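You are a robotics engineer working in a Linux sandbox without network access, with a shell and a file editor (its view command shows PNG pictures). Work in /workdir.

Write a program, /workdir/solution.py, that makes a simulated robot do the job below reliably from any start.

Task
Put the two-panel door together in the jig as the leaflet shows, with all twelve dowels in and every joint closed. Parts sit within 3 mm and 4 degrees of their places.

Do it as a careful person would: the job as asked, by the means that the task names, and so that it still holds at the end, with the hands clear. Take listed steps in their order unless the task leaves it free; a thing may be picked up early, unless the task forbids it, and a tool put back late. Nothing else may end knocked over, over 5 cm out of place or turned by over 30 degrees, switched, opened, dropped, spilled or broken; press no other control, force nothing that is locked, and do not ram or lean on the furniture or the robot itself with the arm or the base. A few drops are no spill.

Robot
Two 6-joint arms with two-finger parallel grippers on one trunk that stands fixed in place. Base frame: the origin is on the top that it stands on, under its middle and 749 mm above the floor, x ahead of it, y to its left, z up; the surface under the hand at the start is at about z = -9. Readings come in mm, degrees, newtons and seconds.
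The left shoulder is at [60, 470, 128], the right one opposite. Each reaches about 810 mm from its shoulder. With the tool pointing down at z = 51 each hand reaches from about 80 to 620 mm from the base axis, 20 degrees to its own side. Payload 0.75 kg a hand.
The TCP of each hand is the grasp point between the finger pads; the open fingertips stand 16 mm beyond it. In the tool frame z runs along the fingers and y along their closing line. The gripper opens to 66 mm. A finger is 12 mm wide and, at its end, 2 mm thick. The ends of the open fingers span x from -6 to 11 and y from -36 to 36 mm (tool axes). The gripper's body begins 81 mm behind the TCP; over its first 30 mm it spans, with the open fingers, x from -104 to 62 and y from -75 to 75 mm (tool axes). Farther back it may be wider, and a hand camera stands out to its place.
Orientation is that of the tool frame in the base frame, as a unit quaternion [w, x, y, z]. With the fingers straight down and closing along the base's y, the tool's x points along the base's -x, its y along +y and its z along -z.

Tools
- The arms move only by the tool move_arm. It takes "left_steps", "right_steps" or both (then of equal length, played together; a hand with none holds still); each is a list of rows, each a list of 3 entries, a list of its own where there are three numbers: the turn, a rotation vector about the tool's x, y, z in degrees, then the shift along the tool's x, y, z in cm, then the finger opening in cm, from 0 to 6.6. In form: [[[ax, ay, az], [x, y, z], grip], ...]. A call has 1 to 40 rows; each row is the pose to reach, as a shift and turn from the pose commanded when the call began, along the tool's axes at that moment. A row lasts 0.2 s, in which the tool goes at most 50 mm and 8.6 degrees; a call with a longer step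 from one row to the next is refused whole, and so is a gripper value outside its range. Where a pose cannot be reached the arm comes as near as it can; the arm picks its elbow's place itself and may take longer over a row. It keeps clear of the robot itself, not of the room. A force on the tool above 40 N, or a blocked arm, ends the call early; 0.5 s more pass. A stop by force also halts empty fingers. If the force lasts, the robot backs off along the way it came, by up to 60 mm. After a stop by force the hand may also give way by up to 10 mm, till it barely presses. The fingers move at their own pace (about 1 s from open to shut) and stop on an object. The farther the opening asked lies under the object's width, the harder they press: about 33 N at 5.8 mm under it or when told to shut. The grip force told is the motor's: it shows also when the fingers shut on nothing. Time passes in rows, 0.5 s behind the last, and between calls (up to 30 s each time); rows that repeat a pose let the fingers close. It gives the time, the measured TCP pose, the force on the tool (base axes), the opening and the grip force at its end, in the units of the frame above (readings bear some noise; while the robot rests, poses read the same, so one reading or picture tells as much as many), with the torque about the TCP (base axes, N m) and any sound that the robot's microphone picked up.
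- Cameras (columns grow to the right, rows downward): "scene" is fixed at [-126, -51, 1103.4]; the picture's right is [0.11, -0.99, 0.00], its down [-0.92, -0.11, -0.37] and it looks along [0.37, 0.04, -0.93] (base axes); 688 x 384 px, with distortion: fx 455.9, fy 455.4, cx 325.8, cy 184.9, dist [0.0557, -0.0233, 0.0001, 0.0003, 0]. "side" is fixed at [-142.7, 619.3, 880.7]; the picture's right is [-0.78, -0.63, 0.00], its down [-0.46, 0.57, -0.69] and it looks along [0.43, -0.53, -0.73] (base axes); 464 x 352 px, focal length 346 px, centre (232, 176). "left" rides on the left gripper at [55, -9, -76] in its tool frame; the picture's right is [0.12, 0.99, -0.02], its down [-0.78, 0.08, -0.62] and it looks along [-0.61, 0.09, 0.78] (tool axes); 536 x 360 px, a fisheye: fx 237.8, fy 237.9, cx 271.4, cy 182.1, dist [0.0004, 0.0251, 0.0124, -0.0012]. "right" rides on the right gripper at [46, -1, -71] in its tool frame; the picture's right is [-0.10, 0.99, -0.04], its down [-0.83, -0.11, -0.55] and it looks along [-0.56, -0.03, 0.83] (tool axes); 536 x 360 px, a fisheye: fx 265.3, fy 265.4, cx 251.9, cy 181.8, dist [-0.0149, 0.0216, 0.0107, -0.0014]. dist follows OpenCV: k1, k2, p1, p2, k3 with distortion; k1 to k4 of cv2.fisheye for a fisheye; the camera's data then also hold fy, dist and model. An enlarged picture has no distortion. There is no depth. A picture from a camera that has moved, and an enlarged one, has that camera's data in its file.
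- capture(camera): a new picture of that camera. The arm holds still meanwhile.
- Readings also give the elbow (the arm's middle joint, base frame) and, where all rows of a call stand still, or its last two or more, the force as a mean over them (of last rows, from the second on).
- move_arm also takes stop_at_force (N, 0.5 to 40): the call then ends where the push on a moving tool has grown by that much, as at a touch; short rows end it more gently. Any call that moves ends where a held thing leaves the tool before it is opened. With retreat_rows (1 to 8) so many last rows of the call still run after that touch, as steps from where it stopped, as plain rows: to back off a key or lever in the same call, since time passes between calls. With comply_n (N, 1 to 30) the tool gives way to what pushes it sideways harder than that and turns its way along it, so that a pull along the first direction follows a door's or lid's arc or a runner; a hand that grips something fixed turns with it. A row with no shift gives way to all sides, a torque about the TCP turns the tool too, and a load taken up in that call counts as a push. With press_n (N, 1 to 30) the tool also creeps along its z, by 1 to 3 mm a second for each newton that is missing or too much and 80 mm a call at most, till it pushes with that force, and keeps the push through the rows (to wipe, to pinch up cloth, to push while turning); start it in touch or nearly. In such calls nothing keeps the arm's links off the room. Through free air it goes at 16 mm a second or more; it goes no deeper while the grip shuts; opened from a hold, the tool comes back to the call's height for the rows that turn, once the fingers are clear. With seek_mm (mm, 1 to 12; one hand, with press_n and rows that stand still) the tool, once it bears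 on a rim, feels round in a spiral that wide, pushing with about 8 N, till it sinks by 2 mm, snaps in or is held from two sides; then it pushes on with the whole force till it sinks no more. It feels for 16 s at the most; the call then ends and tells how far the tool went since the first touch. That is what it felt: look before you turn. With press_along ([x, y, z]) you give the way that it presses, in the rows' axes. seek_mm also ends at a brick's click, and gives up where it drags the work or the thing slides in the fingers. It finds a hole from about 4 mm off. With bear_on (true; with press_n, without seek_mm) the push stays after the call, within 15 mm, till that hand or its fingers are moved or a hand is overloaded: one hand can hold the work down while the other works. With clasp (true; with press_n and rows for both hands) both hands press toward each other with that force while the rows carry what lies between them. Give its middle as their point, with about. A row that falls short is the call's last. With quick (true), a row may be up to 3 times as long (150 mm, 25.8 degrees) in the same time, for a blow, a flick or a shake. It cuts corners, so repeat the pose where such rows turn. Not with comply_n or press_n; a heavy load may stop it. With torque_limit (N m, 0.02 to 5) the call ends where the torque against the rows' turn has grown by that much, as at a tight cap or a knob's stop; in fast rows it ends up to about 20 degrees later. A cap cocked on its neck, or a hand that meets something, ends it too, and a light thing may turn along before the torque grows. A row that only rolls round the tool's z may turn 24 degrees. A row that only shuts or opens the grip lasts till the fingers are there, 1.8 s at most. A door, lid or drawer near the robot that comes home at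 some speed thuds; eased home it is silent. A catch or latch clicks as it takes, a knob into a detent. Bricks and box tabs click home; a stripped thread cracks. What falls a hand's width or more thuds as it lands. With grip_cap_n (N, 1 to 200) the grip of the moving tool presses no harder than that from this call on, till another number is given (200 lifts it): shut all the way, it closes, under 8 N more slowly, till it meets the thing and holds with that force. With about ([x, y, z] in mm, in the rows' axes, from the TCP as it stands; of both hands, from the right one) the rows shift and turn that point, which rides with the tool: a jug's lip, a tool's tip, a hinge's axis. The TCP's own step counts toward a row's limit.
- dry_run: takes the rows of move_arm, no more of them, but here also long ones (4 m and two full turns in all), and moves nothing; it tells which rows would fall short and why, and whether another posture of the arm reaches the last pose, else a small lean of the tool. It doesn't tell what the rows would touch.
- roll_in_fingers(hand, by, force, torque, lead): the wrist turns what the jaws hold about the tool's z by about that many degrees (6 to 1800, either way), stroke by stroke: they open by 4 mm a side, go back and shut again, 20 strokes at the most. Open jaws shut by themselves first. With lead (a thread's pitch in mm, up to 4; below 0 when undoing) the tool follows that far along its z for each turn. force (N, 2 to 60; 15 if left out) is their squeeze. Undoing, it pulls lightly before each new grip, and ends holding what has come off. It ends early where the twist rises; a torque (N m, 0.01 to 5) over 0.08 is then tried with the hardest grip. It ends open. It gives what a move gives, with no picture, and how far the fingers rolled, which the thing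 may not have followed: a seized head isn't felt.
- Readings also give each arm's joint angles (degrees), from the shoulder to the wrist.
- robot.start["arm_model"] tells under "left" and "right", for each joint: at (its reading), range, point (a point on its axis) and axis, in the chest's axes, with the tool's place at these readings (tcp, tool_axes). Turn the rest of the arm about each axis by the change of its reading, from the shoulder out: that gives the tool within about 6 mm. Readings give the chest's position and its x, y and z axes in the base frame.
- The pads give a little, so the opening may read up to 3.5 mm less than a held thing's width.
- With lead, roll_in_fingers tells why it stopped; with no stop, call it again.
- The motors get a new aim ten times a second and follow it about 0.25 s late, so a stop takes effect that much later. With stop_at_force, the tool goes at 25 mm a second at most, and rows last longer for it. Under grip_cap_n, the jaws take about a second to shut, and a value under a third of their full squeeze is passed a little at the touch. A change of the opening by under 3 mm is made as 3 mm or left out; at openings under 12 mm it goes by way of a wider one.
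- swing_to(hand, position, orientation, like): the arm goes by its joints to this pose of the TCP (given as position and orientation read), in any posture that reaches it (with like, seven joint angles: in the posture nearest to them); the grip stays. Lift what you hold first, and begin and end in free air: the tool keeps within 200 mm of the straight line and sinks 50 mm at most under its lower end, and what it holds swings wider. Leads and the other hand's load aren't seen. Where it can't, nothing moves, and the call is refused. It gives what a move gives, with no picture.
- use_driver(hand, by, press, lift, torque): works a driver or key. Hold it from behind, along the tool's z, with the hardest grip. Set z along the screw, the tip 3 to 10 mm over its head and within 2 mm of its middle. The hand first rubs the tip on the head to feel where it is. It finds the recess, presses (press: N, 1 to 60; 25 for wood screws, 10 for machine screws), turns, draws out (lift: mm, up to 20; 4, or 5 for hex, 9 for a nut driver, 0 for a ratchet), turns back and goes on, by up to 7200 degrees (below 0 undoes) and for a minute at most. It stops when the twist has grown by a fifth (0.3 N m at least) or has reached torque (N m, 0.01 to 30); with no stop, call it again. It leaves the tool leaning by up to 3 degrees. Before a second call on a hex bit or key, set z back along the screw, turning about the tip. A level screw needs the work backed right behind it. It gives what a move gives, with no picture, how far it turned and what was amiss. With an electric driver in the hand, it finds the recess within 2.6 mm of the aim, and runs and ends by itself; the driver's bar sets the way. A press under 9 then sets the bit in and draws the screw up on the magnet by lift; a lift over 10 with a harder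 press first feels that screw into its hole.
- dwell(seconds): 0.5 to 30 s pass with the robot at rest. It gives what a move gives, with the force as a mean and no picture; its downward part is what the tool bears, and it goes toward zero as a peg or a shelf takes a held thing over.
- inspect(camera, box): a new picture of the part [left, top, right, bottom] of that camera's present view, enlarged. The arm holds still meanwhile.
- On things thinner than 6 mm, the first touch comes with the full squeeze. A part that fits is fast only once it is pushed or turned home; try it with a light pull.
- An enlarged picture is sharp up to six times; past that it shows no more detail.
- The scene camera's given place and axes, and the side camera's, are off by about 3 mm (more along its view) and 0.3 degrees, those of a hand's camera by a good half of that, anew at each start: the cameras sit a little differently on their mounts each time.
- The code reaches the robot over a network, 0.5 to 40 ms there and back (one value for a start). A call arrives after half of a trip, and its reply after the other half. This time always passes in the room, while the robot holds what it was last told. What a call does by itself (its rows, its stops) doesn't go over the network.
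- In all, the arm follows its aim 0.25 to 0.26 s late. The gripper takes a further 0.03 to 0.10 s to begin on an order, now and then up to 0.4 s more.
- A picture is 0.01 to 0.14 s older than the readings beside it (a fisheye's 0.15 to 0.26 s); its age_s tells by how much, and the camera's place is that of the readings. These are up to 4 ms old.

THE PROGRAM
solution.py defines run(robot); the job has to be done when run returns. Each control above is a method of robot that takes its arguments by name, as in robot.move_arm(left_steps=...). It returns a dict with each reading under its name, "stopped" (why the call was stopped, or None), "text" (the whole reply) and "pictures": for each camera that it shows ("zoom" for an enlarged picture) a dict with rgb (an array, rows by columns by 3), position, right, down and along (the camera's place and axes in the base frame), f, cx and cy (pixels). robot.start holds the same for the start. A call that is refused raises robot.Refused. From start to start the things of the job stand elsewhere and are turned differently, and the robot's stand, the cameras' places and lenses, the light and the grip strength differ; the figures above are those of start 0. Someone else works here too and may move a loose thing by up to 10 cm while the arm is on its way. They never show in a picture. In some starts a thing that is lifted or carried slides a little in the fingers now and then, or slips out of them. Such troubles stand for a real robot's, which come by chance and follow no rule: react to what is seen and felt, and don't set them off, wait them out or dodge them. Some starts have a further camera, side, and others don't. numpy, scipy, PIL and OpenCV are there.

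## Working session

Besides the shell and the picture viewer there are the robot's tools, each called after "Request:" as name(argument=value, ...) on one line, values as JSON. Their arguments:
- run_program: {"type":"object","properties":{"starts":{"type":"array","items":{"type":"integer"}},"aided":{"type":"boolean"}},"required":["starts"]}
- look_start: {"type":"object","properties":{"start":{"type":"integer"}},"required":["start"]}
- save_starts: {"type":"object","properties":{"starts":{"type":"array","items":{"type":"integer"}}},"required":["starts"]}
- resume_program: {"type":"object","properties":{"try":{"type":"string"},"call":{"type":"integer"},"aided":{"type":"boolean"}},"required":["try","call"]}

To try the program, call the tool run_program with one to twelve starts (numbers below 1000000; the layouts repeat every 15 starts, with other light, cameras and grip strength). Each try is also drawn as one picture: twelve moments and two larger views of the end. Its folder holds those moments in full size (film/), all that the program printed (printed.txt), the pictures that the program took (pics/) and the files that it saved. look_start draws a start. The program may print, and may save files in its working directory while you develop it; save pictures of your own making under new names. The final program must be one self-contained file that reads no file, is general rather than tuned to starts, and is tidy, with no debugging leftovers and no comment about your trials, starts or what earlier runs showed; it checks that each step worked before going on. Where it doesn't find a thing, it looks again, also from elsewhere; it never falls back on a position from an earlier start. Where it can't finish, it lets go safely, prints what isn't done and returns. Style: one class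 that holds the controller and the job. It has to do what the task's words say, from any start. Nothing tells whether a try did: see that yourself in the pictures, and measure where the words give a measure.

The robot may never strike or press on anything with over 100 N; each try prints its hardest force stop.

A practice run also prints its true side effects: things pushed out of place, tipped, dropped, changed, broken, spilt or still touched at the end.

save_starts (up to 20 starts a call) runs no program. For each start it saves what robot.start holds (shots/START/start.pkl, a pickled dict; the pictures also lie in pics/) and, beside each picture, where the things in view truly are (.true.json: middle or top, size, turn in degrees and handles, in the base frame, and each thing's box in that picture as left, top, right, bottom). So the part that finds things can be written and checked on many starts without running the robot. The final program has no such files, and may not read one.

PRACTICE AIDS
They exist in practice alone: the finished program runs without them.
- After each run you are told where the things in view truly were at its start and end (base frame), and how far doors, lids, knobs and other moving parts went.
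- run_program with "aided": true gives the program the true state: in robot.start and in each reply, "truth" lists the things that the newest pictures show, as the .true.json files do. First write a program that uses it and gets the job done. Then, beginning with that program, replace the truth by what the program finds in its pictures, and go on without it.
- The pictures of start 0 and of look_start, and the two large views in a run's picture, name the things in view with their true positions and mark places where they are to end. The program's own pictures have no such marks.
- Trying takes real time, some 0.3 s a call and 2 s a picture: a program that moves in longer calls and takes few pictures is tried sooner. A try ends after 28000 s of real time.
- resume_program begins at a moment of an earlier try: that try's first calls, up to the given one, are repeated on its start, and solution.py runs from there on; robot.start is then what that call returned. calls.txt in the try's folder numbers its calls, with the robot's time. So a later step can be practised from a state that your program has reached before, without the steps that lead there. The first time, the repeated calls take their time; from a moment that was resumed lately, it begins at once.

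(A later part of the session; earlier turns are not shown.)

View /tmp/m.jpg

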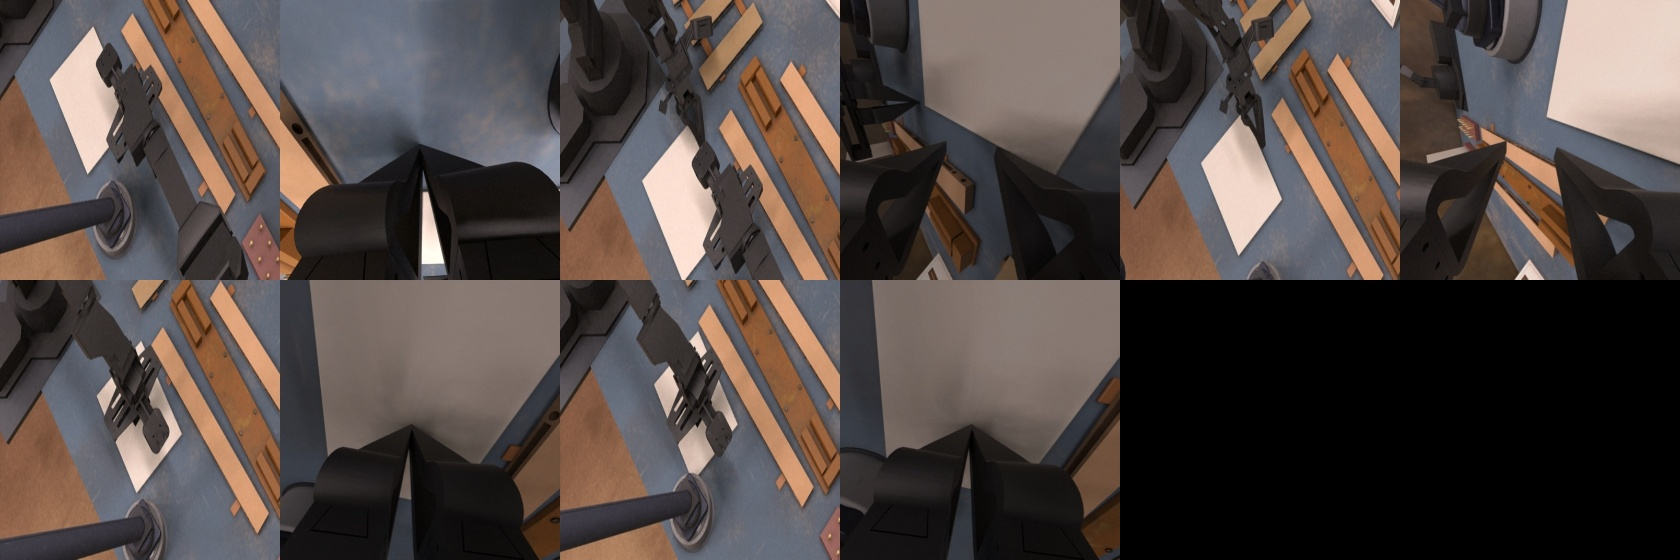

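```bash
cd /workdir; cat src/g_plan.py; grep -n "^[A-Z_, ]* = " src/*.py | cut -c1-170
```

```text
    # ------------------------------------------------------------ choosing grasps

    def grasps(self, arm, kind):
        half = HALVES[kind] * self.scale
        boxes, out = boxed([(plain_shape(half), np.eye(4))]), []
        for grasp in grasp_fan(kind, half, self.scale):
            hand = hand_of(arm, grasp.width)
            if distances(apply(grasp.T, hand.points[hand.pads > 0]), boxes).min() > 9:
                out.append(grasp)
        return out

    def cheapest(self, arm, tools, gap, rise, boxes, least=1.0):
        """Of these tool poses, the cost and index of the one that is best come down to from rise above.

        After setbacks the costs are blurred, so that other ways get their turn.
        """
        options = []
        for index, tool in enumerate(tools):
            ends = [joints_for(arm, shift(z=height) @ tool, 4 * DEG * (least < 1)) for height in (0, rise)]
            if ends[0] is not None and ends[1] is not None and reach_of(*ends) < 100 + 3 * rise:
                blur = self.rng.uniform(0, min(self.setbacks, 3) / 2)
                options.append((3 * max(strain(q) for q in ends) + 0.02 * (ends[0][3:] ** 2).sum() + blur, index, ends))
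        best = (np.inf, 0)
        for cost, index, (low, high) in sorted(options, key=lambda option: option[0]):
            room = np.inf
            for share in (0, 0.3, 1):
                if room > least and cost < best[0]:
                    room = min(room, clearance(arm, low + (high - low) * share, gap, boxes))
            if least < room < np.inf:
                best = min(best, (cost + 2 / max(room, 1) + max(1 - room, 0) / 2, index))
        return best

    def set_down(self, arm, grasp, seat, boxes):
        """The cost of setting a part into its seat with this grasp, and the symmetry to use."""
        short = 3.0 * (seat.kind == "dowel")
        tools = [shift(z=short) @ self.door.T @ seat.T @ twin @ grasp.T for twin in SYMMETRIES[seat.kind]]
        cost, index = self.cheapest(arm, tools, opened(grasp.width), seat.depth + HOVER - short, boxes, grasp.least)
        if seat.kind == "dowel":
            cost = 1.5 * cost + 4 * (1 + tools[index][2, 2])
        elif cost < np.inf:
            away = joints_for(arm, tools[index] @ shift(z=-grasp.back))
            cost += 8 * (away is None or clearance(arm, away, opened(grasp.width), boxes) < 22 + 3 * grasp.least)
        return cost + 2 * grasp.cost, SYMMETRIES[seat.kind][index]

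    @staticmethod
    def grasp_of(part):
        """The grasp in which a part is held. It has to do with less room than one that can still be chosen."""
        return changed(part.holder.grasp, T=inv(part.T), cost=0, least=-3.0 * (part.kind == "dowel"))

    def meeting(self, part, holds):
        """The cost and pose of the best place to pass a part between two (arm, grasp) holds."""
        holds = sorted(holds, key=lambda hold: hold[0].name)
        options = []
        for frame in meeting_poses(*[grasp.T for _, grasp in holds]):
            angles = [joints_for(arm, frame @ grasp.T @ shift(z=-back)) for arm, grasp in holds for back in (0, grasp.back)]
            if all(q is not None for q in angles) and max(reach_of(*angles[:2]), reach_of(*angles[2:])) < 260:
                wrists = sum(0.02 * (q[3:] ** 2).sum() for q in angles[::2])
                pivoting = sum((np.cross(grasp.T[:3, 3] + 10 * grasp.T[:3, 2], frame[2, :3]) @ grasp.T[:3, 1]
                                * WEIGHTS[part.kind] / 60) ** 2 for _, grasp in holds)
                options.append((sum(strain(q) for q in angles) / 2 + wrists + pivoting + frame[2, 3] / 1000, frame, angles))
        boxes = self.obstacles(holds[0][0], skip=[part], alone=True, wary=True)
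        for cost, frame, angles in sorted(options, key=lambda option: option[0])[:30]:
            if all(clearance(arm, near, opened(grasp.width), boxes, self.load_points(part, inv(grasp.T))) > 22
                   and clearance(arm, back, opened(grasp.width), boxes) > 18
                   for (arm, grasp), near, back in zip(holds, angles[::2], angles[1::2])):
                return cost, frame
        return np.inf, None

    def relays(self, part, starts, goals):
        """Ways to pass a part from a start hold to a goal hold of the other arm, the cheap ones first."""
        pairs = [(start.cost + goal.cost, start, goal) for start in starts for goal in goals if start.arm is not goal.arm]
        for cost, start, goal in sorted(pairs, key=lambda pair: pair[0])[:3000]:
            takes = [changed(goal.grasp, T=twin @ goal.grasp.T) for twin in SYMMETRIES[part.kind]]
            takes = [take for take in takes if take.T[:3, 2] @ start.grasp.T[:3, 2] < 0.6]
            for take in sorted(takes, key=lambda take: take.T[:3, 2] @ start.grasp.T[:3, 2]
                               + 0.3 * abs(take.T[:3, 1] @ start.grasp.T[:3, 1]))[:4]:
                room = hands_apart(start.arm, start.grasp, goal.arm, take)
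                if room > (2 if part.kind == "dowel" else 10):
                    effort, frame = self.meeting(part, [(start.arm, start.grasp), (goal.arm, take)])
                    if frame is not None:
                        yield Rec(cost=cost + effort + 2 + 5 / (room + 5), start=start, take=take, frame=frame)

    def holds(self, part):
        """The ways to hold a part that can be had at once: the present one, or all that take it where it lies."""
        if part.holder:
            return [Rec(arm=part.holder, grasp=self.grasp_of(part), cost=0)]
        # A fallen dowel is taken from straight above, and the fingertips may come to rest on what it lies on.
        found, fallen = [], part.kind == "dowel" and abs(self.where(part)[2, 2]) < 0.7
        own = boxed([(self.shapes[part.kind], self.where(part))])
        for arm in self.arms:
            boxes = self.obstacles(arm, skip=[part], alone=True)
            for grasp in self.grasps(arm, part.kind):
                tools = [self.where(part) @ twin @ grasp.T for twin in SYMMETRIES[part.kind]]
                tools = [tool for tool in tools if tool[2, 2] < (-0.94 if fallen else -0.4)
                         and distances([apply(tool, FINGERTIP) + grasp.rise * EZ], own).min() > 8]
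                raised = [shift(z=5 * fallen) @ tool for tool in tools]
                cost, index = self.cheapest(arm, raised, opened(grasp.width), grasp.rise, boxes, grasp.least)
                if cost < np.inf:
                    hold = changed(grasp, T=inv(self.where(part)) @ tools[index], least=1.0)
                    found.append(Rec(arm=arm, grasp=hold, cost=cost + grasp.cost))
        return found

    def hold_for(self, part, goal, along=()):
        """The best hold with which one hand moves a part, and those that come along, to a pose close by."""
        holds = self.holds(part)
        for hold in holds:
            boxes = self.obstacles(hold.arm, skip=[part, *along], alone=True)
            hold.cost += self.cheapest(hold.arm, [goal @ hold.grasp.T], opened(hold.grasp.width), STANDOFF, boxes)[0]
        if all(hold.cost == np.inf for hold in holds):
            raise RuntimeError(f"no hand can get at the {part.kind}")
        return min(holds, key=lambda hold: hold.cost)

    def plan(self, part, seat):
        """The next move that brings a part nearer to its seat: a hold to start from and, maybe, a hand-over; or None."""
        starts, goals, spares, plans = [hold for hold in self.holds(part) if hold.grasp.cost < LIFTABLE], [], [], []
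        for arm in self.arms:
            boxes = self.obstacles(arm, skip=[part], alone=True)
            plans += [Rec(cost=start.cost + self.set_down(arm, start.grasp, seat, boxes)[0], start=start, take=None)
                      for start in starts if start.arm is arm]
            for grasp in self.grasps(arm, part.kind):
                if grasp.cost < LIFTABLE:
                    spares.append(Rec(arm=arm, grasp=grasp, cost=grasp.cost + 10))
                    goals.append(Rec(arm=arm, grasp=grasp, cost=self.set_down(arm, grasp, seat, boxes)[0]))
        goals = [goal for goal in goals if goal.cost < np.inf]
        plans = [plan for plan in plans if plan.cost < np.inf]
        if not plans or min(plan.cost for plan in plans) > 3 + 4 * part.passes:
            plans += itertools.islice(self.relays(part, starts, goals), 6)
        if not plans and goals:
            plans += itertools.islice(self.relays(part, starts, spares), 6)
        return min(plans, key=lambda plan: plan.cost, default=None)

    def seats(self):
        """The leaflet's steps. A seat has a pose in the door, a depth and a sway, which a rail shares with its top dowels."""
        outer, rail, pin = np.mean(HOLES[1:]), 2 * STILE[2] + RAIL[2], DOWEL[2]
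        holes = (HOLES[0], -HOLES[0], HOLES[2], HOLES[1], -HOLES[1], -HOLES[2])
        steps = [("stile", 0, STILE[2], JIG_TOP - JIG_FLOOR, None)]
        steps += [("dowel", x, rail - RAIL[2], pin, None) for x in holes]
        steps += [("twin", 0, rail, pin, None), ("rail", -outer, rail, pin, None), ("rail", outer, rail, pin, rz(np.pi))]
        steps += [("panel", x, rail - RAIL[2] - GROOVE_DEPTH + PANEL[2], 2 * RAIL[2] + GROOVE_DEPTH, None)
                  for x in (outer / 2, -outer / 2)]
        steps += [("dowel", x, rail + RAIL[2] + pin - RAIL_HOLE, RAIL_HOLE, None) for x in holes]
        steps += [("stile", 0, 2 * rail - STILE[2], 2 * pin - RAIL_HOLE, rx(np.pi))]
        seats = [Rec(kind=kind, T=pose(rotation, np.array([x, 0, z]) * self.scale), depth=depth * self.scale,
                     number=number, sway=node(np.eye(4)), part=None, height=np.inf, moves=0, pressed=False, done=False)
                 for number, (kind, x, z, depth, rotation) in enumerate(steps)]
        for seat in seats[12:18]:
            seat.sway = min(seats[7:10], key=lambda under: abs(under.T - seat.T)[0, 3]).sway
        return seats
src/a_geom.py:16:DEG = np.pi / 180
src/a_geom.py:17:EX, EY, EZ = np.eye(3)
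src/a_geom.py:18:DOWN = np.diag([-1.0, 1.0, -1.0])
src/b_shapes.py:4:STILE = np.array([200, 6, 21.0])
src/b_shapes.py:5:RAIL = np.array([21, 6, 90.0])
src/b_shapes.py:6:PANEL = np.array([72.5, 2.5, 94])
src/b_shapes.py:7:DOWEL = np.array([3, 3, 17.5])
src/b_shapes.py:8:HALVES = dict(stile=STILE, rail=RAIL, twin=RAIL, panel=PANEL, dowel=DOWEL)
src/b_shapes.py:9:WEIGHTS = dict(stile=1.1, rail=0.5, twin=0.5, panel=0.75, dowel=0.0)
src/b_shapes.py:10:HOLES = (10, 169, 189)
src/b_shapes.py:11:BORE, GROOVE, GROOVE_DEPTH = 3.1, 2.75, 5.0
src/b_shapes.py:12:RAIL_HOLE = 21.0
src/b_shapes.py:13:JIG_FLOOR, JIG_TOP = 8.0, 30.0
src/e_arm.py:3:UPPER_ARM, FOREARM, HAND = 305.94, 300.0, 199.75
src/e_arm.py:4:KINK = np.arctan2(60, 300)
src/e_arm.py:5:LIMITS = np.array([[-110, 110], [-75, 68], [24, 165], [-168, 168], [14, 120], [-170, 170]]) * DEG
src/e_arm.py:6:LEVERS = np.array([500, 500, 400, 200, 250, 150.0])
src/e_arm.py:7:STIFFNESS = np.array([43, 265, 227, 78, 37, 10.4]) * 1000
src/e_arm.py:8:DEAD_BAND = np.array([0.27, 0.62, 0.33, 0.17, 0.12, 0.22]) * DEG
src/e_arm.py:9:EXTRA_LAG = np.array([0.06, 0, 0.005, 0.012, 0.095, 0.04])
src/e_arm.py:10:FINGERTIP = np.array([3.0, 0, 16.0])
src/e_arm.py:11:PAD = np.array([3.0, 0, 11.0])
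src/e_arm.py:12:WIDE_OPEN = 66.0
src/e_arm.py:135:UPPER_SHAPE = make_shape([block((-75, -40, 40), (25, 40, 330))])
src/e_arm.py:136:FORE_SHAPE = make_shape([block((-30, -52, -25), (30, 52, 70)), block((-28, -28, 70), (28, 28, 262))])
src/e_arm.py:137:UPPER_POINTS = skin(UPPER_SHAPE.solids[0], 60)
src/e_arm.py:138:FORE_POINTS = np.concatenate([skin(body, 30) for body in FORE_SHAPE.solids])
src/e_grasps.py:3:HALF_TURNS = [pose(turn(axis * np.pi)) for axis in (0 * EX, EX, EY, EZ)]
src/e_grasps.py:4:SYMMETRIES = dict(stile=HALF_TURNS[::3], rail=HALF_TURNS[:2], twin=HALF_TURNS, panel=HALF_TURNS,
src/e_grasps.py:9:LIFTABLE = 5.0
src/e_grasps.py:10:STANDOFF = 45.0
src/e_grasps.py:11:RAIL_FANS = [(0, 1, (0, 30, 55, 75), 60, 11.3, 0.3), (0, 1, (0, 40), 30, 8.5, 1.5), (1, 2, (0,), 60, 26, 0.0),
src/e_grasps.py:13:FANS = dict(stile=[(2, 1, (0, 30, 60, 90), 30, 11.3, 0.3), (2, 1, (0, 45, 130, 180), 45, 9, 1.0),
src/f_job.py:4:PARKED = (8, -40, 90, 0, 100, 0)
src/f_job.py:5:STOCKTAKING = [(84, 0, 121, -40, 54, 120), (56, 42, 49, 6, 106, 144), (50, -16, 114, 41, 51, 69),
src/f_job.py:8:HOVER = 14.0
src/f_job.py:9:ASIDE = 105.0
src/f_job.py:10:LIKELY = 0.15
src/f_job.py:11:RAMP, SCOOP_GAP = 40 * DEG, 40.0
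```

```bash
cd /workdir; cat src/f_job.py
```

```text
# ---------------------------------------------------------------- the job

# Joint angles of the right arm in degrees; the left arm takes their mirror image.
PARKED = (8, -40, 90, 0, 100, 0)
STOCKTAKING = [(84, 0, 121, -40, 54, 120), (56, 42, 49, 6, 106, 144), (50, -16, 114, 41, 51, 69),
               (56, 47, 42, 22, 80, 46), (85, -6, 125, -67, 44, -61), (80, 21, 86, -41, 87, -78),
               (48, 35, 68, 38, 63, -124)]
HOVER = 14.0
ASIDE = 105.0
LIKELY = 0.15
RAMP, SCOOP_GAP = 40 * DEG, 40.0


class DoorBuilder:
    """Drives both arms, keeps track of the parts and builds the door. A step that fails raises RuntimeError."""

    def __init__(self, robot):
        self.robot, self.troubles = robot, (RuntimeError, ValueError, cv2.error, robot.Refused)
        self.rng = np.random.default_rng(1)
        self.arms = [make_arm(name, robot.start) for name in ("left", "right")]
        self.left, self.right = self.arms
        self.scale, self.shapes = 1.0, kit_shapes(1.0)
        self.table, self.parts, self.room, self.waists, self.steps = -5.0, [], [], [], []
        self.overhead = self.scene = self.jig = self.tray = self.leaflet = self.upright = self.door = None
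        self.setbacks = 0
        self.read(robot.start)
        for arm in self.arms:
            self.lose_aim(arm)

    # ------------------------------------------------------------ what is where

    def other(self, arm):
        return self.right if arm is self.left else self.left

    def add(self, kind, frame):
        self.parts.append(Rec(kind=kind, T=np.array(frame), holder=None, seat=None, passes=0, doubts=0,
                              missing=False, strayed=False))
        return self.parts[-1]

    def loose(self, *kinds):
        return [part for part in self.parts if part.kind in kinds and not part.seat]

    def chain_of(self, part, tools=None):
        """A part's pose is given in the hand that holds it, in the door once it is placed, else in the base frame."""
        if part.holder:
            return [tools[part.holder.name] if tools else part.holder.tool, part]
        return [self.door, part.seat.sway, part] if part.seat else [part]

    def where(self, part):
        return chained(self.chain_of(part))

    def mislay(self, part):
        """Counts a part as missing from where it was last known."""
        part.T = self.where(part)
        if part.holder:
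            part.holder.held = None
        if part.seat:
            part.seat.part, part.seat.done = None, False
        part.holder, part.seat, part.doubts, part.missing = None, None, 0, True

    def vouch(self, part, fits):
        """Raises if the pictures don't bear a part's pose out; the second time running, it counts as missing."""
        part.doubts = 0 if fits else part.doubts + 1
        if part.doubts > 1:
            self.mislay(part)
        if not fits:
            raise RuntimeError(f"a {part.kind} is not where it was")

    def furnish(self, yaw, extras):
        """Lists what the arms must keep off: the table, the walls, their own feet and the camera's pole."""
        wall = pose(rz(yaw), self.right.shoulder) @ shift(0, -102 - 100 * abs(np.sin(yaw)) - 200, 0)
        self.room = [(plain_shape((900, 900, 50)), shift(300, 0, self.table - 50)),
                     (plain_shape((30, 30, 900)), shift()), (plain_shape((50, 50, 40)), shift()),
                     (plain_shape((130, 130, 100)), shift(0, 0, 820)),
                     (plain_shape((900, 200, 900)), wall), (plain_shape((900, 200, 900)), shift(300, 860, 0)),
                     (plain_shape((200, 900, 900)), shift(890, 0, 0))] + extras
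        self.room += [(plain_shape((150, 102, 14)), shift(12, arm.shoulder[1], 6)) for arm in self.arms]
        self.waists = [(plain_shape((72, 72, 80)), shift(*arm.shoulder[:2], 70)) for arm in self.arms]

    def obstacles(self, arm, skip=(), extra=(), alone=False, wary=False):
        """The boxes that an arm must keep off.

        With alone, the other arm and its load are left out. With wary, it keeps twice as far from door and robot.
        """
        sturdy, frail = list(self.room), self.waists + list(extra)
        for part in self.parts:
            if part.holder is not arm and not (alone and part.holder) and not any(part is other for other in skip):
                (frail if part.seat or part.missing else sturdy).append((self.shapes[part.kind], self.where(part)))
        if not alone:
            frail += arm_bodies(self.other(arm), self.other(arm).q, self.other(arm).gap)
        return boxed(sturdy, frail) if wary else boxed(sturdy + frail)

    def load_points(self, part, in_hand):
        return apply(in_hand, skin(self.shapes[part.kind].solids[0], 18))

    def load_of(self, arm):
        return self.load_points(arm.held, arm.held.T) if arm.held else None

    # ------------------------------------------------------------ moving

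    def read(self, reply):
        for arm in self.arms:
            arm.read = read_joints(arm, reply)
            arm.gap = reply[arm.name + "_finger_gap"]
            arm.force = np.array(reply.get(arm.name + "_mean force", reply[arm.name + "_ft_force"]))
        self.apply_offsets()

    def apply_offsets(self):
        for arm in self.arms:
            arm.q = arm.read + arm.offsets
            tool = links(arm, arm.q).tool
            if arm.tool is None or np.abs(twist_between(arm.tool.T, tool) / spread(0.12, 0.07)).max() > 1:
                arm.tool = node(tool)

    @staticmethod
    def lose_aim(arm):
        """Guesses the aim of an arm that merely holds its place."""
        arm.aim, arm.wear = arm.read - sag(links(arm, arm.read)), np.inf

    def anchor(self, arm, aim):
        """Gives the arm an aim close by in base coordinates. Rows build on the last aim, so its errors add up."""
        tool = links(arm.nominal, aim).tool
        like = np.insert(aim * arm.signs / DEG, 2, 0).tolist()
        try:
            self.read(self.robot.swing_to(hand=arm.name, position=tool[:3, 3].tolist(), like=like,
                                          orientation=np.roll(Rotation.from_matrix(tool[:3, :3]).as_quat(), 1).tolist()))
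        except self.robot.Refused:
            return
        arm.aim, arm.wear = aim, 0

    def aims(self, arm, path, forces=0.0):
        """What to ask of the soft joints so that they follow a path against weight and friction and exert forces."""
        out, before = [], arm.q
        point, weight = (arm.held.T[:3, 3], WEIGHTS[arm.held.kind]) if arm.held else (FINGERTIP, 0.0)
        for q, after, force in zip(path, list(path[1:]) + [path[-1]], np.zeros((len(path), 3)) + forces):
            chain = links(arm, q)
            droop = sag(chain) - (force + weight * EZ) @ jacobian(chain, apply(chain.tool, point))[:3] / STIFFNESS
            arm.heading = np.clip(arm.heading + (q - before) / (0.06 * DEG), -1, 1)
            out.append(q - arm.offsets - droop + arm.bias + arm.heading * DEAD_BAND + EXTRA_LAG * (after - q) / 0.2)
            before = q
        return out

    def play(self, arm, aims, **options):
        """Sends joint aims as rows. Gives the reason if the robot stopped them early."""
        rows = [arm.aim]
        for aim in aims:
            step = twist_between(links(arm, rows[-1]).tool, links(arm, aim).tool) / spread(42, 7.8)
            rows += list(np.linspace(rows[-1], aim, int(np.linalg.norm(step.reshape(2, 3), axis=1).max()) + 2)[1:])
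        for first in range(1, len(rows), 40):
            batch = rows[first:first + 40]
            twists = [twist_between(links(arm, arm.aim).tool, links(arm, aim).tool) for aim in batch]
            steps = [[(twist[3:] / DEG).tolist(), (twist[:3] / 10).tolist(), arm.grip / 10] for twist in twists]
            reply = self.robot.move_arm(**{arm.name + "_steps": steps}, **options)
            self.read(reply)
            arm.aim, arm.wear = batch[-1], arm.wear + 1
            stopped = reply["stopped"] or ("out of reach" if "out of reach" in reply["text"] else None)
            if stopped:
                self.lose_aim(arm)
            self.check_grips()
            if stopped:
                return stopped
        return None

    @staticmethod
    def is_gripping(arm, grasp):
        return max(grasp.width - 4, 1.5) < arm.gap < grasp.width + 3

    def check_grips(self):
        for arm in self.arms:
            if arm.held and not self.is_gripping(arm, arm.grasp):
                part = arm.held
                self.mislay(part)
                raise RuntimeError(f"the {part.kind} has slipped out of the {arm.name} hand")

    def follow(self, arm, path, step):
        rows = paced(arm, path, step)
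        stopped = self.play(arm, self.aims(arm, rows + rows[-1:]))
        if stopped:
            raise RuntimeError(f"the {arm.name} arm was stopped: {stopped}")

    @staticmethod
    def learn(arm, goal):
        """Averages how far an arm strays from its goals hereabouts; it must stand in free air."""
        arm.bias = arm.bias + max(1 / (arm.samples + 1.5), 0.25) * np.clip(goal - arm.q, -DEG, DEG)
        arm.samples += 1

    def go(self, arm, goal, margins):
        """Takes an arm to these joint angles round all that is known, slowly where room is short. Tells if it could."""
        boxes, load = self.obstacles(arm, wary=True), self.load_of(arm)

        def rooms(q):
            return clearances(arm, q, arm.gap, boxes, load)

        for wanted in margins:
            path = find_path(arm.q, goal, rooms, self.rng, wanted)
            if path:
                arm.bias, arm.samples = np.zeros(6), 0
                self.follow(arm, path, lambda q: np.clip(0.9 * rooms(q).min(), 10, 26 if arm.held else 36))
                if arm.wear > 40 and rooms(arm.q).min() > 15:
                    self.anchor(arm, arm.aim)
                self.learn(arm, goal)
                return True
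        return False

    def make_way(self, arm, q, margin):
        """Parks the other arm if it is idle and within the margin of where this one is going."""
        partner = self.other(arm)
        boxes = boxed(arm_bodies(partner, partner.q, partner.gap))
        if not partner.held and clearance(arm, q, arm.gap, boxes, self.load_of(arm)) < margin:
            self.park(partner)

    def travel(self, arm, goal):
        """Takes an arm to these joint angles; the other arm gives way if it must."""
        if reach_of(arm.q, goal) < 4:
            return
        arm.base = arm.footing
        self.apply_offsets()
        self.make_way(arm, goal, 30)
        if self.go(arm, goal, (20,)):
            return
        self.make_way(arm, goal, np.inf)
        if not self.go(arm, goal, (20, 13)):
            self.park(arm)
            if not self.go(arm, goal, (20, 13, 8)):
                raise RuntimeError(f"the {arm.name} arm has no free way")

    @staticmethod
    def mirrored(arm, degrees):
        return np.array(degrees) * DEG * arm.signs

    def park(self, arm):
        goal = self.mirrored(arm, PARKED)
        if reach_of(arm.q, goal) > 30 and not self.go(arm, goal, (20, 13, 8)):
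            raise RuntimeError(f"the {arm.name} arm has no free way back")

    # ------------------------------------------------------------ looking

    def zoom(self, lens, pixels, least):
        middle = (pixels.min(axis=0) + pixels.max(axis=0)) / 2
        half = np.maximum(pixels.max(axis=0) - middle, least / 2)
        middle = np.clip(middle, 10, lens["size"] - 10)
        box = np.r_[np.maximum(middle - half, 0), np.minimum(middle + half, lens["size"])]
        return self.robot.inspect(camera=lens["name"], box=[int(edge) for edge in box])["pictures"]["zoom"]

    def staged(self, view):
        view.things = [(self.shapes[part.kind], self.chain_of(part, view.tools)) for part in self.parts if not part.missing]
        return view

    def view_of(self, picture, chain, owner=None):
        screens = []
        for arm in self.arms:
            hand = hand_of(arm, arm.gap)
            screens.append((hand.fingers if arm is owner else hand, [arm.tool]))
            screens += [(shape, [node(frame)]) for shape, frame in arm_bodies(arm, arm.q, arm.gap)[:2]]
        view = make_view(picture, chain, [], screens)
        view.arm, view.tools = owner, {arm.name: arm.tool for arm in self.arms}
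        return self.staged(view)

    def overview(self, points):
        """An enlarged picture of these points from the scene camera."""
        local = apply(inv(self.scene.T), points)
        pixels = local[:, :2] / local[:, 2:] * self.overhead["f"] + [self.overhead["cx"], self.overhead["cy"]]
        return self.view_of(self.zoom(self.overhead, pixels, 64), [self.scene])

    def look(self, arm, points, least=150):
        """An enlarged picture of these points from a hand's camera."""
        local = apply(inv(arm.tool.T @ arm.camera), points)
        angles = np.arctan2(np.linalg.norm(local[:, :2], axis=1), local[:, 2])[:, None]
        pixels = unit(local[:, :2]) * angles * arm.lens["f"] + [arm.lens["cx"], arm.lens["cy"]]
        picture = self.zoom(arm.lens, pixels, least)
        lens = inv(links(arm.nominal, arm.read).tool) @ camera_pose(picture)
        mount = twisted(inv(arm.tool.T) @ links(arm, arm.q).tool, arm.mount)
        view = self.view_of(picture, [arm.tool, node(mount @ lens)], arm)
        view.read, view.lens = arm.read, lens
        return view

    def look_ahead(self, arm):
        ahead = [(x, y, 100) for x in (-5, -110) for y in (-95, 95)]
        return self.look(arm, apply(arm.tool.T, arm.camera[:3, 3] + ahead))

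    def viewpoint(self, arm, points, ways, ranges, extra=()):
        """The best joint angles from which a free hand sees the points, or None.

        ways lists (direction toward the camera, cost); the hand keeps off the extra bodies.
        """
        middle, options = points.mean(axis=0), []
        for (way, cost), (rank, distance) in itertools.product(ways, enumerate(ranges)):
            level = unit(np.cross(way, EZ))
            for roll in np.arange(8) * np.pi / 4:
                axes = np.c_[np.cross(level, -way), level, -way] @ rz(roll) @ ry(13 * DEG)
                q = joints_for(arm, pose(axes, middle + way * distance - axes @ arm.camera[:3, 3]))
                if q is not None:
                    options.append((cost + 0.4 * rank + strain(q) + reach_of(arm.q, q) / 1500 + self.rng.uniform(0, 0.1), q))
        partner = arm_bodies(self.other(arm), self.other(arm).q, self.other(arm).gap)
        boxes = self.obstacles(arm, extra=extra, wary=True)
        bodies = [(self.shapes[part.kind], self.where(part)) for part in self.parts if not part.missing]
        bodies = [(shape, [node(frame)]) for shape, frame in bodies + partner]
        best = (np.inf, None)
        for cost, q in sorted(options, key=lambda option: option[0]):
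            if cost > best[0]:
                break
            if clearance(arm, q, arm.gap, boxes) > 16:
                cost += 3 * blocked(apply(links(arm, q).tool, arm.camera[:3, 3]), points, bodies).mean()
                best = min(best, (cost, q), key=lambda option: option[0])
        return best[1]

    def visit(self, arm, points, bearing, rise, ranges, extra=(), least=150):
        """Looks at points with a free hand from about this bearing and height angle (degrees)."""
        ways = [(rz((bearing + a) * DEG) @ ry(-np.clip(rise + b, -5, 85) * DEG) @ EX, (a / 40) ** 2 + (b / 25) ** 2)
                for a in range(-45, 46, 15) for b in (-12, 0, 12, 24)]
        q = self.viewpoint(arm, points, ways, ranges, extra)
        if q is None:
            return []
        self.travel(arm, q)
        return [self.look(arm, points, least)]

    def corners(self, parts, grow=0.0):
        points = np.concatenate([apply(self.where(part), self.shapes[part.kind].solids[0].corners) for part in parts])
        return points + unit(points - points.mean(axis=0)) * grow

    # ------------------------------------------------------------ taking stock

    def area(self, x_from, x_to, y_from, y_to, height=0.0):
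        return np.array(list(itertools.product((x_from, x_to), (y_from, y_to), (self.table, self.table + height))))

    def resize(self, scale, views):
        self.scale, self.shapes = scale, kit_shapes(scale)
        for view in views:
            self.staged(view)

    def find_kit(self):
        """Finds jig, parts and leaflet in pictures of the scene camera."""
        wide = self.overview(self.area(110, 640, -500, 560))
        searches = [("jig", 6, (425, 66), (220, 400, -110, 110), np.arange(76, 105, 1.5), 1, 0),
                    ("stock", 15, (180, 64), (130, 400, -480, -220), np.arange(75, 106, 3), 1, 0),
                    ("plank", 14, (384, 40), (80, 520, -170, 170), np.arange(60, 121, 1.5), 2, 1),
                    ("slat", 19, (173, 40), (180, 450, 150, 560), np.arange(-36, 37, 3), 3, 1)]
        self.parts = []
        for kind, height, size, region, yaws, count, pale in searches:
            slabs = find_slabs(wide, self.table + height, size, region, yaws * DEG, count, pale)
            if len(slabs) < count:
                raise RuntimeError("not all of the kit can be seen")
            for _, x, y, yaw in slabs:
                lying = rz(yaw + (kind == "slat") * np.pi / 2) @ rx(np.pi / 2)
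                self.add(kind, pose(lying, (x, y, self.table + height - 5.5)) if pale else pose(rz(yaw), (x, y, self.table)))
        self.jig, self.tray = self.parts[:2]
        views = [self.overview(self.corners(self.loose(*kinds), 20)) for kinds in (("jig", "plank"), ("slat",))]
        views.append(self.overview(self.area(self.tray.T[0, 3] - 50, 540, *self.tray.T[1, 3] + [-120, 120], 190)))
        trials, guesses = [], [part.T for part in self.parts]
        for scale in np.arange(0.9, 1.07, 0.01):
            self.resize(scale, views)
            for part, guess in zip(self.parts, guesses):
                part.T = guess
                search(views, part, twist_grid(resting_spread(guess, 8, 0, 0, 2), 2.0, 1 * DEG), 2)
            result = fit(views, [(part, resting_spread(part.T, 3, 0, 0, 1)) for part in self.parts], (3, 2))
            trials.append((support(result.traces)[0], scale, [part.T for part in self.parts]))
        _, scale, frames = max(trials, key=lambda trial: trial[0])
        for part, frame in zip(self.parts, frames):
            part.T = frame
        self.resize(scale, views)
        self.find_panels(views[2])
        leaflet = find_leaflet(wide, self.table)
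        if leaflet is None:
            raise RuntimeError("the leaflet cannot be seen")
        foot, yaw, width = leaflet
        self.leaflet = (plain_shape((100, max(width, 450) / 2 + 15, 170)), pose(rz(yaw) @ ry(18 * DEG), foot) @ shift(85, 0, 150))
        self.furnish(np.arctan2(-self.jig.T[0, 0], self.jig.T[1, 0]), [self.leaflet])
        return views

    def find_panels(self, view):
        axes = self.jig.T[:3, :3]
        guess = pose(axes, (self.tray.T[0, 3] + 165, self.tray.T[1, 3], self.table + 100 * self.scale))
        rack = self.add("rack", guess @ shift(z=-100 * self.scale))
        best = (-1.0, None, None)
        for spacing, lean in itertools.product(range(56, 73, 4), (-2 * DEG, 2 * DEG)):
            pair = [node(pose(rx(lean), (0, side * spacing / 2, 100 * self.scale))) for side in (-1, 1)]
            view.things = [(self.shapes["panel"], [rack, link]) for link in pair]
            rack.T = guess @ shift(z=-100 * self.scale)
            search([view], rack, twist_grid(spread([60, 75, 0], 0), 3.0, 1), 3)
            search([view], rack, twist_grid(spread([8, 8, 0], 0), 1.0, 1), 2)
            result = fit([view], [(link, spread([2, 3, 1], [2, 0.2, 0.5])) for link in pair], (4, 3, 2))
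            best = max(best, (support(result.traces)[0], rack.T, pair), key=lambda trial: trial[0])
        rack.T = best[1]
        for link in best[2]:
            self.add("panel", rack.T @ link.T)
        self.staged(view)

    def take_stock(self, camera):
        """Finds the kit with a fixed camera, then looks at it with both hands to learn how far their readings are off."""
        self.overhead = lens_of(self.robot.start, camera)
        self.scene, self.parts = node(camera_pose(self.overhead)), []
        self.furnish(0.0, [(plain_shape((150, 170, 100)), shift(430, -370, 95))])
        for arm in self.arms:
            forget_errors(arm)
        self.apply_offsets()
        for arm in self.arms:
            raised = joints_for(arm, shift(z=40) @ arm.tool.T, 0.3)
            self.anchor(arm, arm.q if raised is None else raised)
        for arm in self.arms:
            self.park(arm)
        overviews = self.find_kit()
        views = []
        for arm in self.arms:
            for degrees in STOCKTAKING:
                q = self.mirrored(arm, degrees + self.setbacks * self.rng.uniform(-4, 4, 6))
                if clearance(arm, q, arm.gap, self.obstacles(arm)) > 20:
                    self.travel(arm, q)
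                    views.append(self.look_ahead(arm))
            self.park(arm)
        for view in views:
            link = node(np.eye(4))
            view.chain.append(link)
            search([view], link, twist_grid(spread(0, [10, 10, 8]), 1, np.array([0.85, 0.85, 2]) * DEG), 4)
            search([view], link, twist_grid(spread(10, [3, 3, 1.5]), [10, 10, 5], np.array([0.75, 0.75, 1.5]) * DEG), 2.5)
            view.support = support(fit([view], [(link, spread(20, 5))], (5, 3, 2)).traces)[0]
            view.chain[0].T = chained(view.chain) @ inv(view.chain[1].T)
            view.chain.pop()
        self.calibrate(views, overviews, (6, 4, 3), [view for view in views if view.support > 0.55])
        self.calibrate(views, overviews, (6, 4, 3, 2))
        slats = self.corners(self.loose("slat"), 10)
        views += self.visit(self.left, slats, 100, 45, (230, 280))
        views += self.visit(self.left, slats, -100, 45, (230, 280))
        views += self.visit(self.right, self.corners([self.tray], 20), 120, 55, (220, 270))
        views += self.visit(self.right, self.corners(self.loose("panel"), 15), 120, 40, (300, 350))
        for reaches in ((8, 5, 3, 2), (3, 2)):
            self.calibrate(views, overviews, reaches)
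        self.note("stock", views, overviews)
        for part in self.parts:
            if agreement(views + overviews, part) < 0.6:
                raise RuntimeError(f"the {part.kind} is not seen clearly")
        self.table = self.jig.T[2, 3]
        self.furnish(np.arctan2(-self.jig.T[0, 0], self.jig.T[1, 0]), [self.leaflet])
        self.sort_out(views + overviews)
        self.upright = self.jig.T @ shift(z=JIG_FLOOR * self.scale)
        self.door = node(self.upright)
        self.steps = self.seats()

    def grooves(self, views, part):
        found = [groove_evidence(views, part, self.shapes[part.kind], side) for side in (-1, 1)]
        return [np.clip(mark - 0.2, -0.2, 0.2) * min(weight / 60, 1) for mark, weight in found]

    def face_groove(self, views, part):
        back, front = self.grooves(views, part)
        part.T = part.T @ pose(ry(np.pi * (back > front)))

    def sort_out(self, views):
        """Tells by their grooves which way round stiles and rails lie and which rail is the twin; lists the dowels."""
        twin = max(self.loose("slat"), key=lambda part: min(self.grooves(views, part)))
        for part in self.loose("plank", "slat"):
            self.face_groove(views, part)
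            part.kind = "stile" if part.kind == "plank" else "twin" if part is twin else "rail"
        self.tray.kind = "tray"
        for seat in dowel_seats(self.scale):
            self.add("dowel", self.tray.T @ shift(*seat))
        for part in self.parts:
            part.home = part.T

    def calibrate(self, views, overviews, reaches, trusted=None):
        """Fits joint offsets, camera mounts, the kit's size and all its places to the pictures at once."""
        sizes = np.r_[np.array([0.7, 0.7, 0.7, 2.5, 2.5, 2.5]) * DEG, spread(1.7, 0.17), spread(1.7, 0.35)]
        chains = [links(view.arm, view.read + view.arm.offsets) for view in views]
        free = [(view.chain[0], spread(0.25, 0.06), chain.tool) for view, chain in zip(views, chains)]
        free.append((self.scene, spread([4, 4, 8], 0.35), camera_pose(self.overhead)))
        for part in self.parts:
            if part.kind in ("jig", "stock", "rack"):
                free.append((part, resting_spread(part.T, 12, 8, 0.01, 2), levelled(part.T)))
            else:
                free.append((part, resting_spread(part.T, 12, 8, 2, 2)))
        shared = np.zeros((len(free), 6, 37))
        for rows, view, chain in zip(shared, views, chains):
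            rates = np.kron(np.eye(2), chain.tool[:3, :3].T) @ jacobian(chain, chain.tool[:3, 3])
            first = 18 * (view.arm is self.right)
            rows[:, first:first + 18] = np.c_[rates, np.eye(6), carried(inv(chain.tool) @ view.arm.base)] * sizes
        for rows, view in zip(shared, views + overviews[:1]):
            rows[:3, 36] = -0.015 * view.chain[0].T[:3, :3].T @ chained(view.chain)[:3, 3]
        result = fit((trusted or views) + overviews, free, reaches, shared=shared.reshape(-1, 37))
        for arm, errors in zip(self.arms, result.sources[:36].reshape(2, 18) * sizes):
            arm.offsets, arm.mount = arm.offsets + errors[:6], arm.mount + errors[6:12]
            arm.base = arm.footing = twisted(arm.base, errors[12:])
        growth = 1 + 0.015 * result.sources[36]
        for link in self.parts + [self.scene]:
            link.T = pose(link.T[:3, :3], link.T[:3, 3] * growth)
        for view in views:
            view.chain[0].T = links(view.arm, view.read + view.arm.offsets).tool
            view.chain[1].T = twisted(np.eye(4), view.arm.mount) @ view.lens
        self.resize(self.scale * growth, views + overviews)
        self.apply_offsets()
```

```bash
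cd /workdir; cat dev/ed.py; cat dev/build.sh; cat dev/tail_job.py; sed -n 1,122p src/a_geom.py | grep -A1 "^def " | grep -v "^--" | cut -c1-150
```

```text
def sub(fn,*pairs):
    fn='/workdir/'+fn; s=open(fn).read()
    for a,b in zip(pairs[::2],pairs[1::2]):
        assert s.count(a)==1,(fn,s.count(a),a); s=s.replace(a,b)
    open(fn,'w').write(s)
def redef(fn,name,text):
    """replace the def called name by text"""
    import re
    fn='/workdir/'+fn; s=open(fn).read(); m=list(re.finditer(r'^( *)def %s\('%name,s,re.M)); assert len(m)==1,(name,len(m)); m=m[0]; n=len(m.group(1))
    e=re.compile(r'\n+(?= {0,%d}[^ \n])|\n*\Z'%n).search(s,m.end())
    open(fn,'w').write(s[:m.start()]+text.strip('\n')+s[e.start():])
#!/bin/bash
cd /workdir; cat src/[a-y]*.py dev/tail_common.py dev/tail_$1.py > solution.py; shift; for l in "$@"; do echo "$l" >> solution.py; done; python3 -m py_compile solution.py
python3 dev/smoke.py
RESUME=None; SEED=0; UNTIL=99; FIX=AFTER=lambda b:0; READY=lambda b:b.get_ready(); SKIP=(); PATIENCE=99; DROPS=lambda rng:{}
def one(x): return ' '.join(str(x).replace('[','[ ').replace(']',' ]').split()).replace('[ ','[').replace(' ]',']').replace('-0. ','0 ').replace('. ',' ')
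LOG=open('log.txt','w')
def log(*a,**k): print(*a,**k,file=LOG,flush=True)
RAW=open('raw.pkl','wb')
def boxdraw(im,view,frame,half):
    c=project(view,apply(frame,block(-half,half).corners))[0]
    for i,j in itertools.combinations(range(8),2):
        if bin(i^j).count('1')==1: cv2.line(im,tuple(c[i].astype(int)),tuple(c[j].astype(int)),(0,0,255),1)
    return im
class Dev(DoorBuilder):
    def play(s,arm,aims,**o):
        a0,r0=arm.aim,arm.read; out=DoorBuilder.play(s,arm,aims,**o)
        pickle.dump(dict(n=s.robot.n,arm=arm.name,by=[sys._getframe(i).f_code.co_name for i in (1,2)],a0=a0,r0=r0,aims=np.array(aims),r=arm.read,off=arm.offsets,f=arm.force,held=arm.held and (arm.held.kind,arm.held.T),gap=arm.gap,stop=out,wear=arm.wear),RAW); RAW.flush(); return out
    def follow(s,arm,path,step):
        if arm.held and s.drops.get(s.now) and sys._getframe(1).f_code.co_name=='go':
            s.drops[s.now]-=1; rows=paced(arm,path,step); k=int(s.drng.integers(1,len(rows)+1))
            s.play(arm,s.aims(arm,rows[:k])); log('\nDROP #%d'%s.robot.n,arm.held.kind,one(s.where(arm.held)[:3,3].round()))
            for g in (arm.gap+14,0): s.read(s.robot.move_arm(**{arm.name+'_steps':[[[0,0,0],[0,0,0],g/10]]*4}))
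            s.check_grips(); s.drops[s.now]+=0; raise RuntimeError('drop failed')
        DoorBuilder.follow(s,arm,path,step)
    def state(s): return {k:v for k,v in s.__dict__.items() if k not in('robot','shapes','troubles')}
    def save(s):
        pickle.dump(s.state(),open('ck_%d.pkl'%s.robot.n,'wb')); log('ck%d'%s.robot.n,end=' ')
    def advance(s,seat): DoorBuilder.advance(s,seat); s.save()
    def regroup(s,seat): s.save(); DoorBuilder.regroup(s,seat); s.save()
    def anchor(s,arm,aim):
        r0=arm.read; DoorBuilder.anchor(s,arm,aim); log('A%s%s'%(one(offset_between(links(arm,r0).tool,links(arm,arm.read).tool)[:3].round()),'!'*bool(arm.wear)),end=' ')
        pickle.dump(dict(n=s.robot.n,arm=arm.name,by=['anchor',''],r=arm.read,f=arm.force,gap=arm.gap,held=None),RAW)
    def palest(s,views,part,*a):
        out=DoorBuilder.palest(s,views,part,*a)
        pickle.dump((s.state(),[changed(v,image=np.float16(v.image),nearness=None,pale=None,things=[]) for v in views],part,out),open('pale_%d.pkl'%s.robot.n,'wb'))
        cv2.imwrite('%04d_pale.jpg'%s.robot.n,np.hstack([cv2.resize(boxdraw(draw(v,traces=[]),v,out[1],HALVES[part.kind]*s.scale+2),(536,536)) for v in views]))
        log('\n#%d'%s.robot.n,'pale',len(views),views[0].arm and views[0].arm.name,'%.2f'%out[0],one(eul(out[1]).round()),end=' '); return out
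    def restock(s,views,part):
        if part.kind in('stile','rail','twin'): log('grooves',one(np.array(s.grooves(views,part))),end=' ')
        DoorBuilder.restock(s,views,part); log('\nFOUND',part.kind,one(eul(s.where(part)).round()),part.seat and part.seat.number,end=' ')
    def note(s,tag,*a):
        if tag=='setback': log('\nSETBACK #%d'%s.robot.n,sys.exc_info()[1],[f.name for f in traceback.extract_tb(sys.exc_info()[2])][2:])
        n=s.robot.n
        if tag=='move':
            if s.now!=a[0].number: log('\n== %d %s t=%.0f'%(a[0].number,a[0].kind,s.robot.t),end=' ')
            s.now=a[0].number; assert s.setbacks<=PATIENCE
        if tag=='stir': log('%.0f/%.0f%s'%(a[2],a[0].force[2],one(a[1].round(1))),end=' ')
        elif tag=='feet':
            if sys._getframe(2).f_code.co_name!='restock': log('feet',one(a[0].round(1)),end=' ')
        elif tag=='stock':
            vs=a[0]+a[1]; log('scale %.3f'%s.scale,s.overhead['name'],'views',one(np.array([agreement([v]) for v in vs])),'parts',one(np.array([agreement(vs,p) for p in s.parts])))
            cv2.imwrite('stock%d.jpg'%n,np.hstack([cv2.resize(draw(s.staged(v)),(536,536)) for v in vs]))
        elif tag=='scoop': log('\n#%d scoop'%n,a[0].arm.name,'%.1f'%a[0].cost,one(a[0].slide.round()),len(a[0].hinges),end=' ')
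        elif tag=='snap':
            p=s.around(a[0].tool.T[:3,3],[150,150,0]); cv2.imwrite('%04d_snap.jpg'%n,np.hstack([cv2.resize(draw(v,traces=[]),(536,536)) for v in (s.overview(p),s.look_ahead(a[0]))]))
        elif tag=='drag': log('\n#%d drag'%n,one(a[0].round()),one(a[1].round()),end=' ')
        elif tag=='mate': log('m%d'%(a[0]*100),end=' ')
        elif tag=='roll':
            log('\n#%d roll'%n,*['%s%d'%(p.kind[0],agreement([v],p,8)*100) for v,p in zip(*a)],end=' ')
            cv2.imwrite('%04d_roll.jpg'%n,np.hstack([cv2.resize(draw(v),(536,536)) for v in a[0]]))
        elif tag=='lean': log('lean%d'%a[1].number,*[int(t[0]*100) for t in a[2]],one(tw(twist_between(np.eye(4),a[1].sway.T))[3:].round(1)),end=' ')
        elif tag=='standing': log('stands',one(a[0].round(1)),end=' ')
        elif tag=='settled':
            views,part,start,trials=a; f=sys._getframe(2)
            while f.f_code.co_name.startswith('settle'): f=f.f_back
            tag=f.f_code.co_name
            cv2.imwrite('%04d_%s.jpg'%(n,tag),np.hstack([cv2.resize(draw(v),(536,536)) for v in views]))
            log('\n#%d'%n,tag,'%.2f'%agreement(views,part),one(np.array([t[0] for t in trials])),'d',one(tw(twist_between(start,part.T)).round(1)),end=' ')
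def run(robot):
    t0=time.time()
    if RESUME:
        b=Dev.__new__(Dev); b.setbacks=0; b.__dict__.update(pickle.load(open('/workdir/runs/%s/ck_%d.pkl'%RESUME,'rb'))); b.robot=Proxy(robot,RESUME[1]); b.shapes=kit_shapes(b.scale); b.troubles=(RuntimeError,ValueError,cv2.error,robot.Refused); b.overhead.setdefault('name','scene'); b.upright=b.jig.T@shift(z=8*b.scale); b.left.lens['name']='left'; b.right.lens['name']='right'
        for p in b.parts: p.__dict__.update({**dict(doubts=0,missing=False,strayed=False,home=p.T),**vars(p)})
        for i,t in enumerate(b.steps): t.number=i; t.moves=0
    else: b=Dev(Proxy(robot))
    b.now=-1; b.drng=np.random.default_rng(int(b.left.lens['f']*1000)+(SEED or int(os.path.basename(os.getcwd())[:3]))); b.drops=DROPS(b.drng)
    try:
        if not RESUME:
            READY(b); b.save()
        FIX(b)
        for t in b.steps: t.done=bool(t.done and t.part) or t.number>=UNTIL or t.number in SKIP
        b.assemble()
        AFTER(b)
        b.stand_clear()
    except Exception:
        print(traceback.format_exc()[-100:]); log(traceback.format_exc()); b.save()
        for c in ('scene','left','right'): cv2.imwrite('fail_%s.jpg'%c,b.robot.capture(camera=c)['pictures'][c]['rgb'][...,::-1])
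    pickle.dump(b.robot.tr,open('truth.pkl','wb'))
    print('done %d real %.0f cpu %.0f'%(sum(bool(s.done and s.part) for s in b.steps),time.time()-t0,time.process_time()))
def turn(vector):
    return cv2.Rodrigues(np.asarray(vector, float))[0]
def rx(angle):
    return turn(EX * angle)
def ry(angle):
    return turn(EY * angle)
def rz(angle):
    return turn(EZ * angle)
def pose(rotation=None, position=(0, 0, 0)):
    out = np.eye(4)
def shift(x=0.0, y=0.0, z=0.0):
    return pose(None, (x, y, z))
def inv(frame):
    return pose(frame[:3, :3].T, -frame[:3, :3].T @ frame[:3, 3])
def apply(frame, points):
    return np.asarray(points, float) @ frame[:3, :3].T + frame[:3, 3]
def twisted(frame, twist):
    return frame @ pose(turn(twist[3:]), twist[:3])
def poses_of(twists):
    out = np.tile(np.eye(4), (len(twists), 1, 1))
def twist_between(start, end):
    step = inv(start) @ end
def offset_between(start, end):
    """The shift and turn from one pose to another in base axes."""
def unit(vector):
    return vector / np.maximum(np.linalg.norm(vector, axis=-1, keepdims=True), 1e-9)
def cross_matrix(v):
    return np.array([[0, -v[2], v[1]], [v[2], 0, -v[0]], [-v[1], v[0], 0.0]])
def carried(frame):
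    """Turns a twist of this frame into the same motion as a twist of its parent."""
def levelled(frame):
    return pose(rz(np.arctan2(frame[1, 0], frame[0, 0])), frame[:3, 3])
def spread(mm, degrees):
    """Standard deviations of a twist."""
def changed(record, **fields):
    return Rec(**{**vars(record), **fields})
def node(frame):
    """A pose that pictures may correct."""
def restore(nodes, frames):
    for link, frame in zip(nodes, frames):
def chained(chain):
    out = np.eye(4)
```

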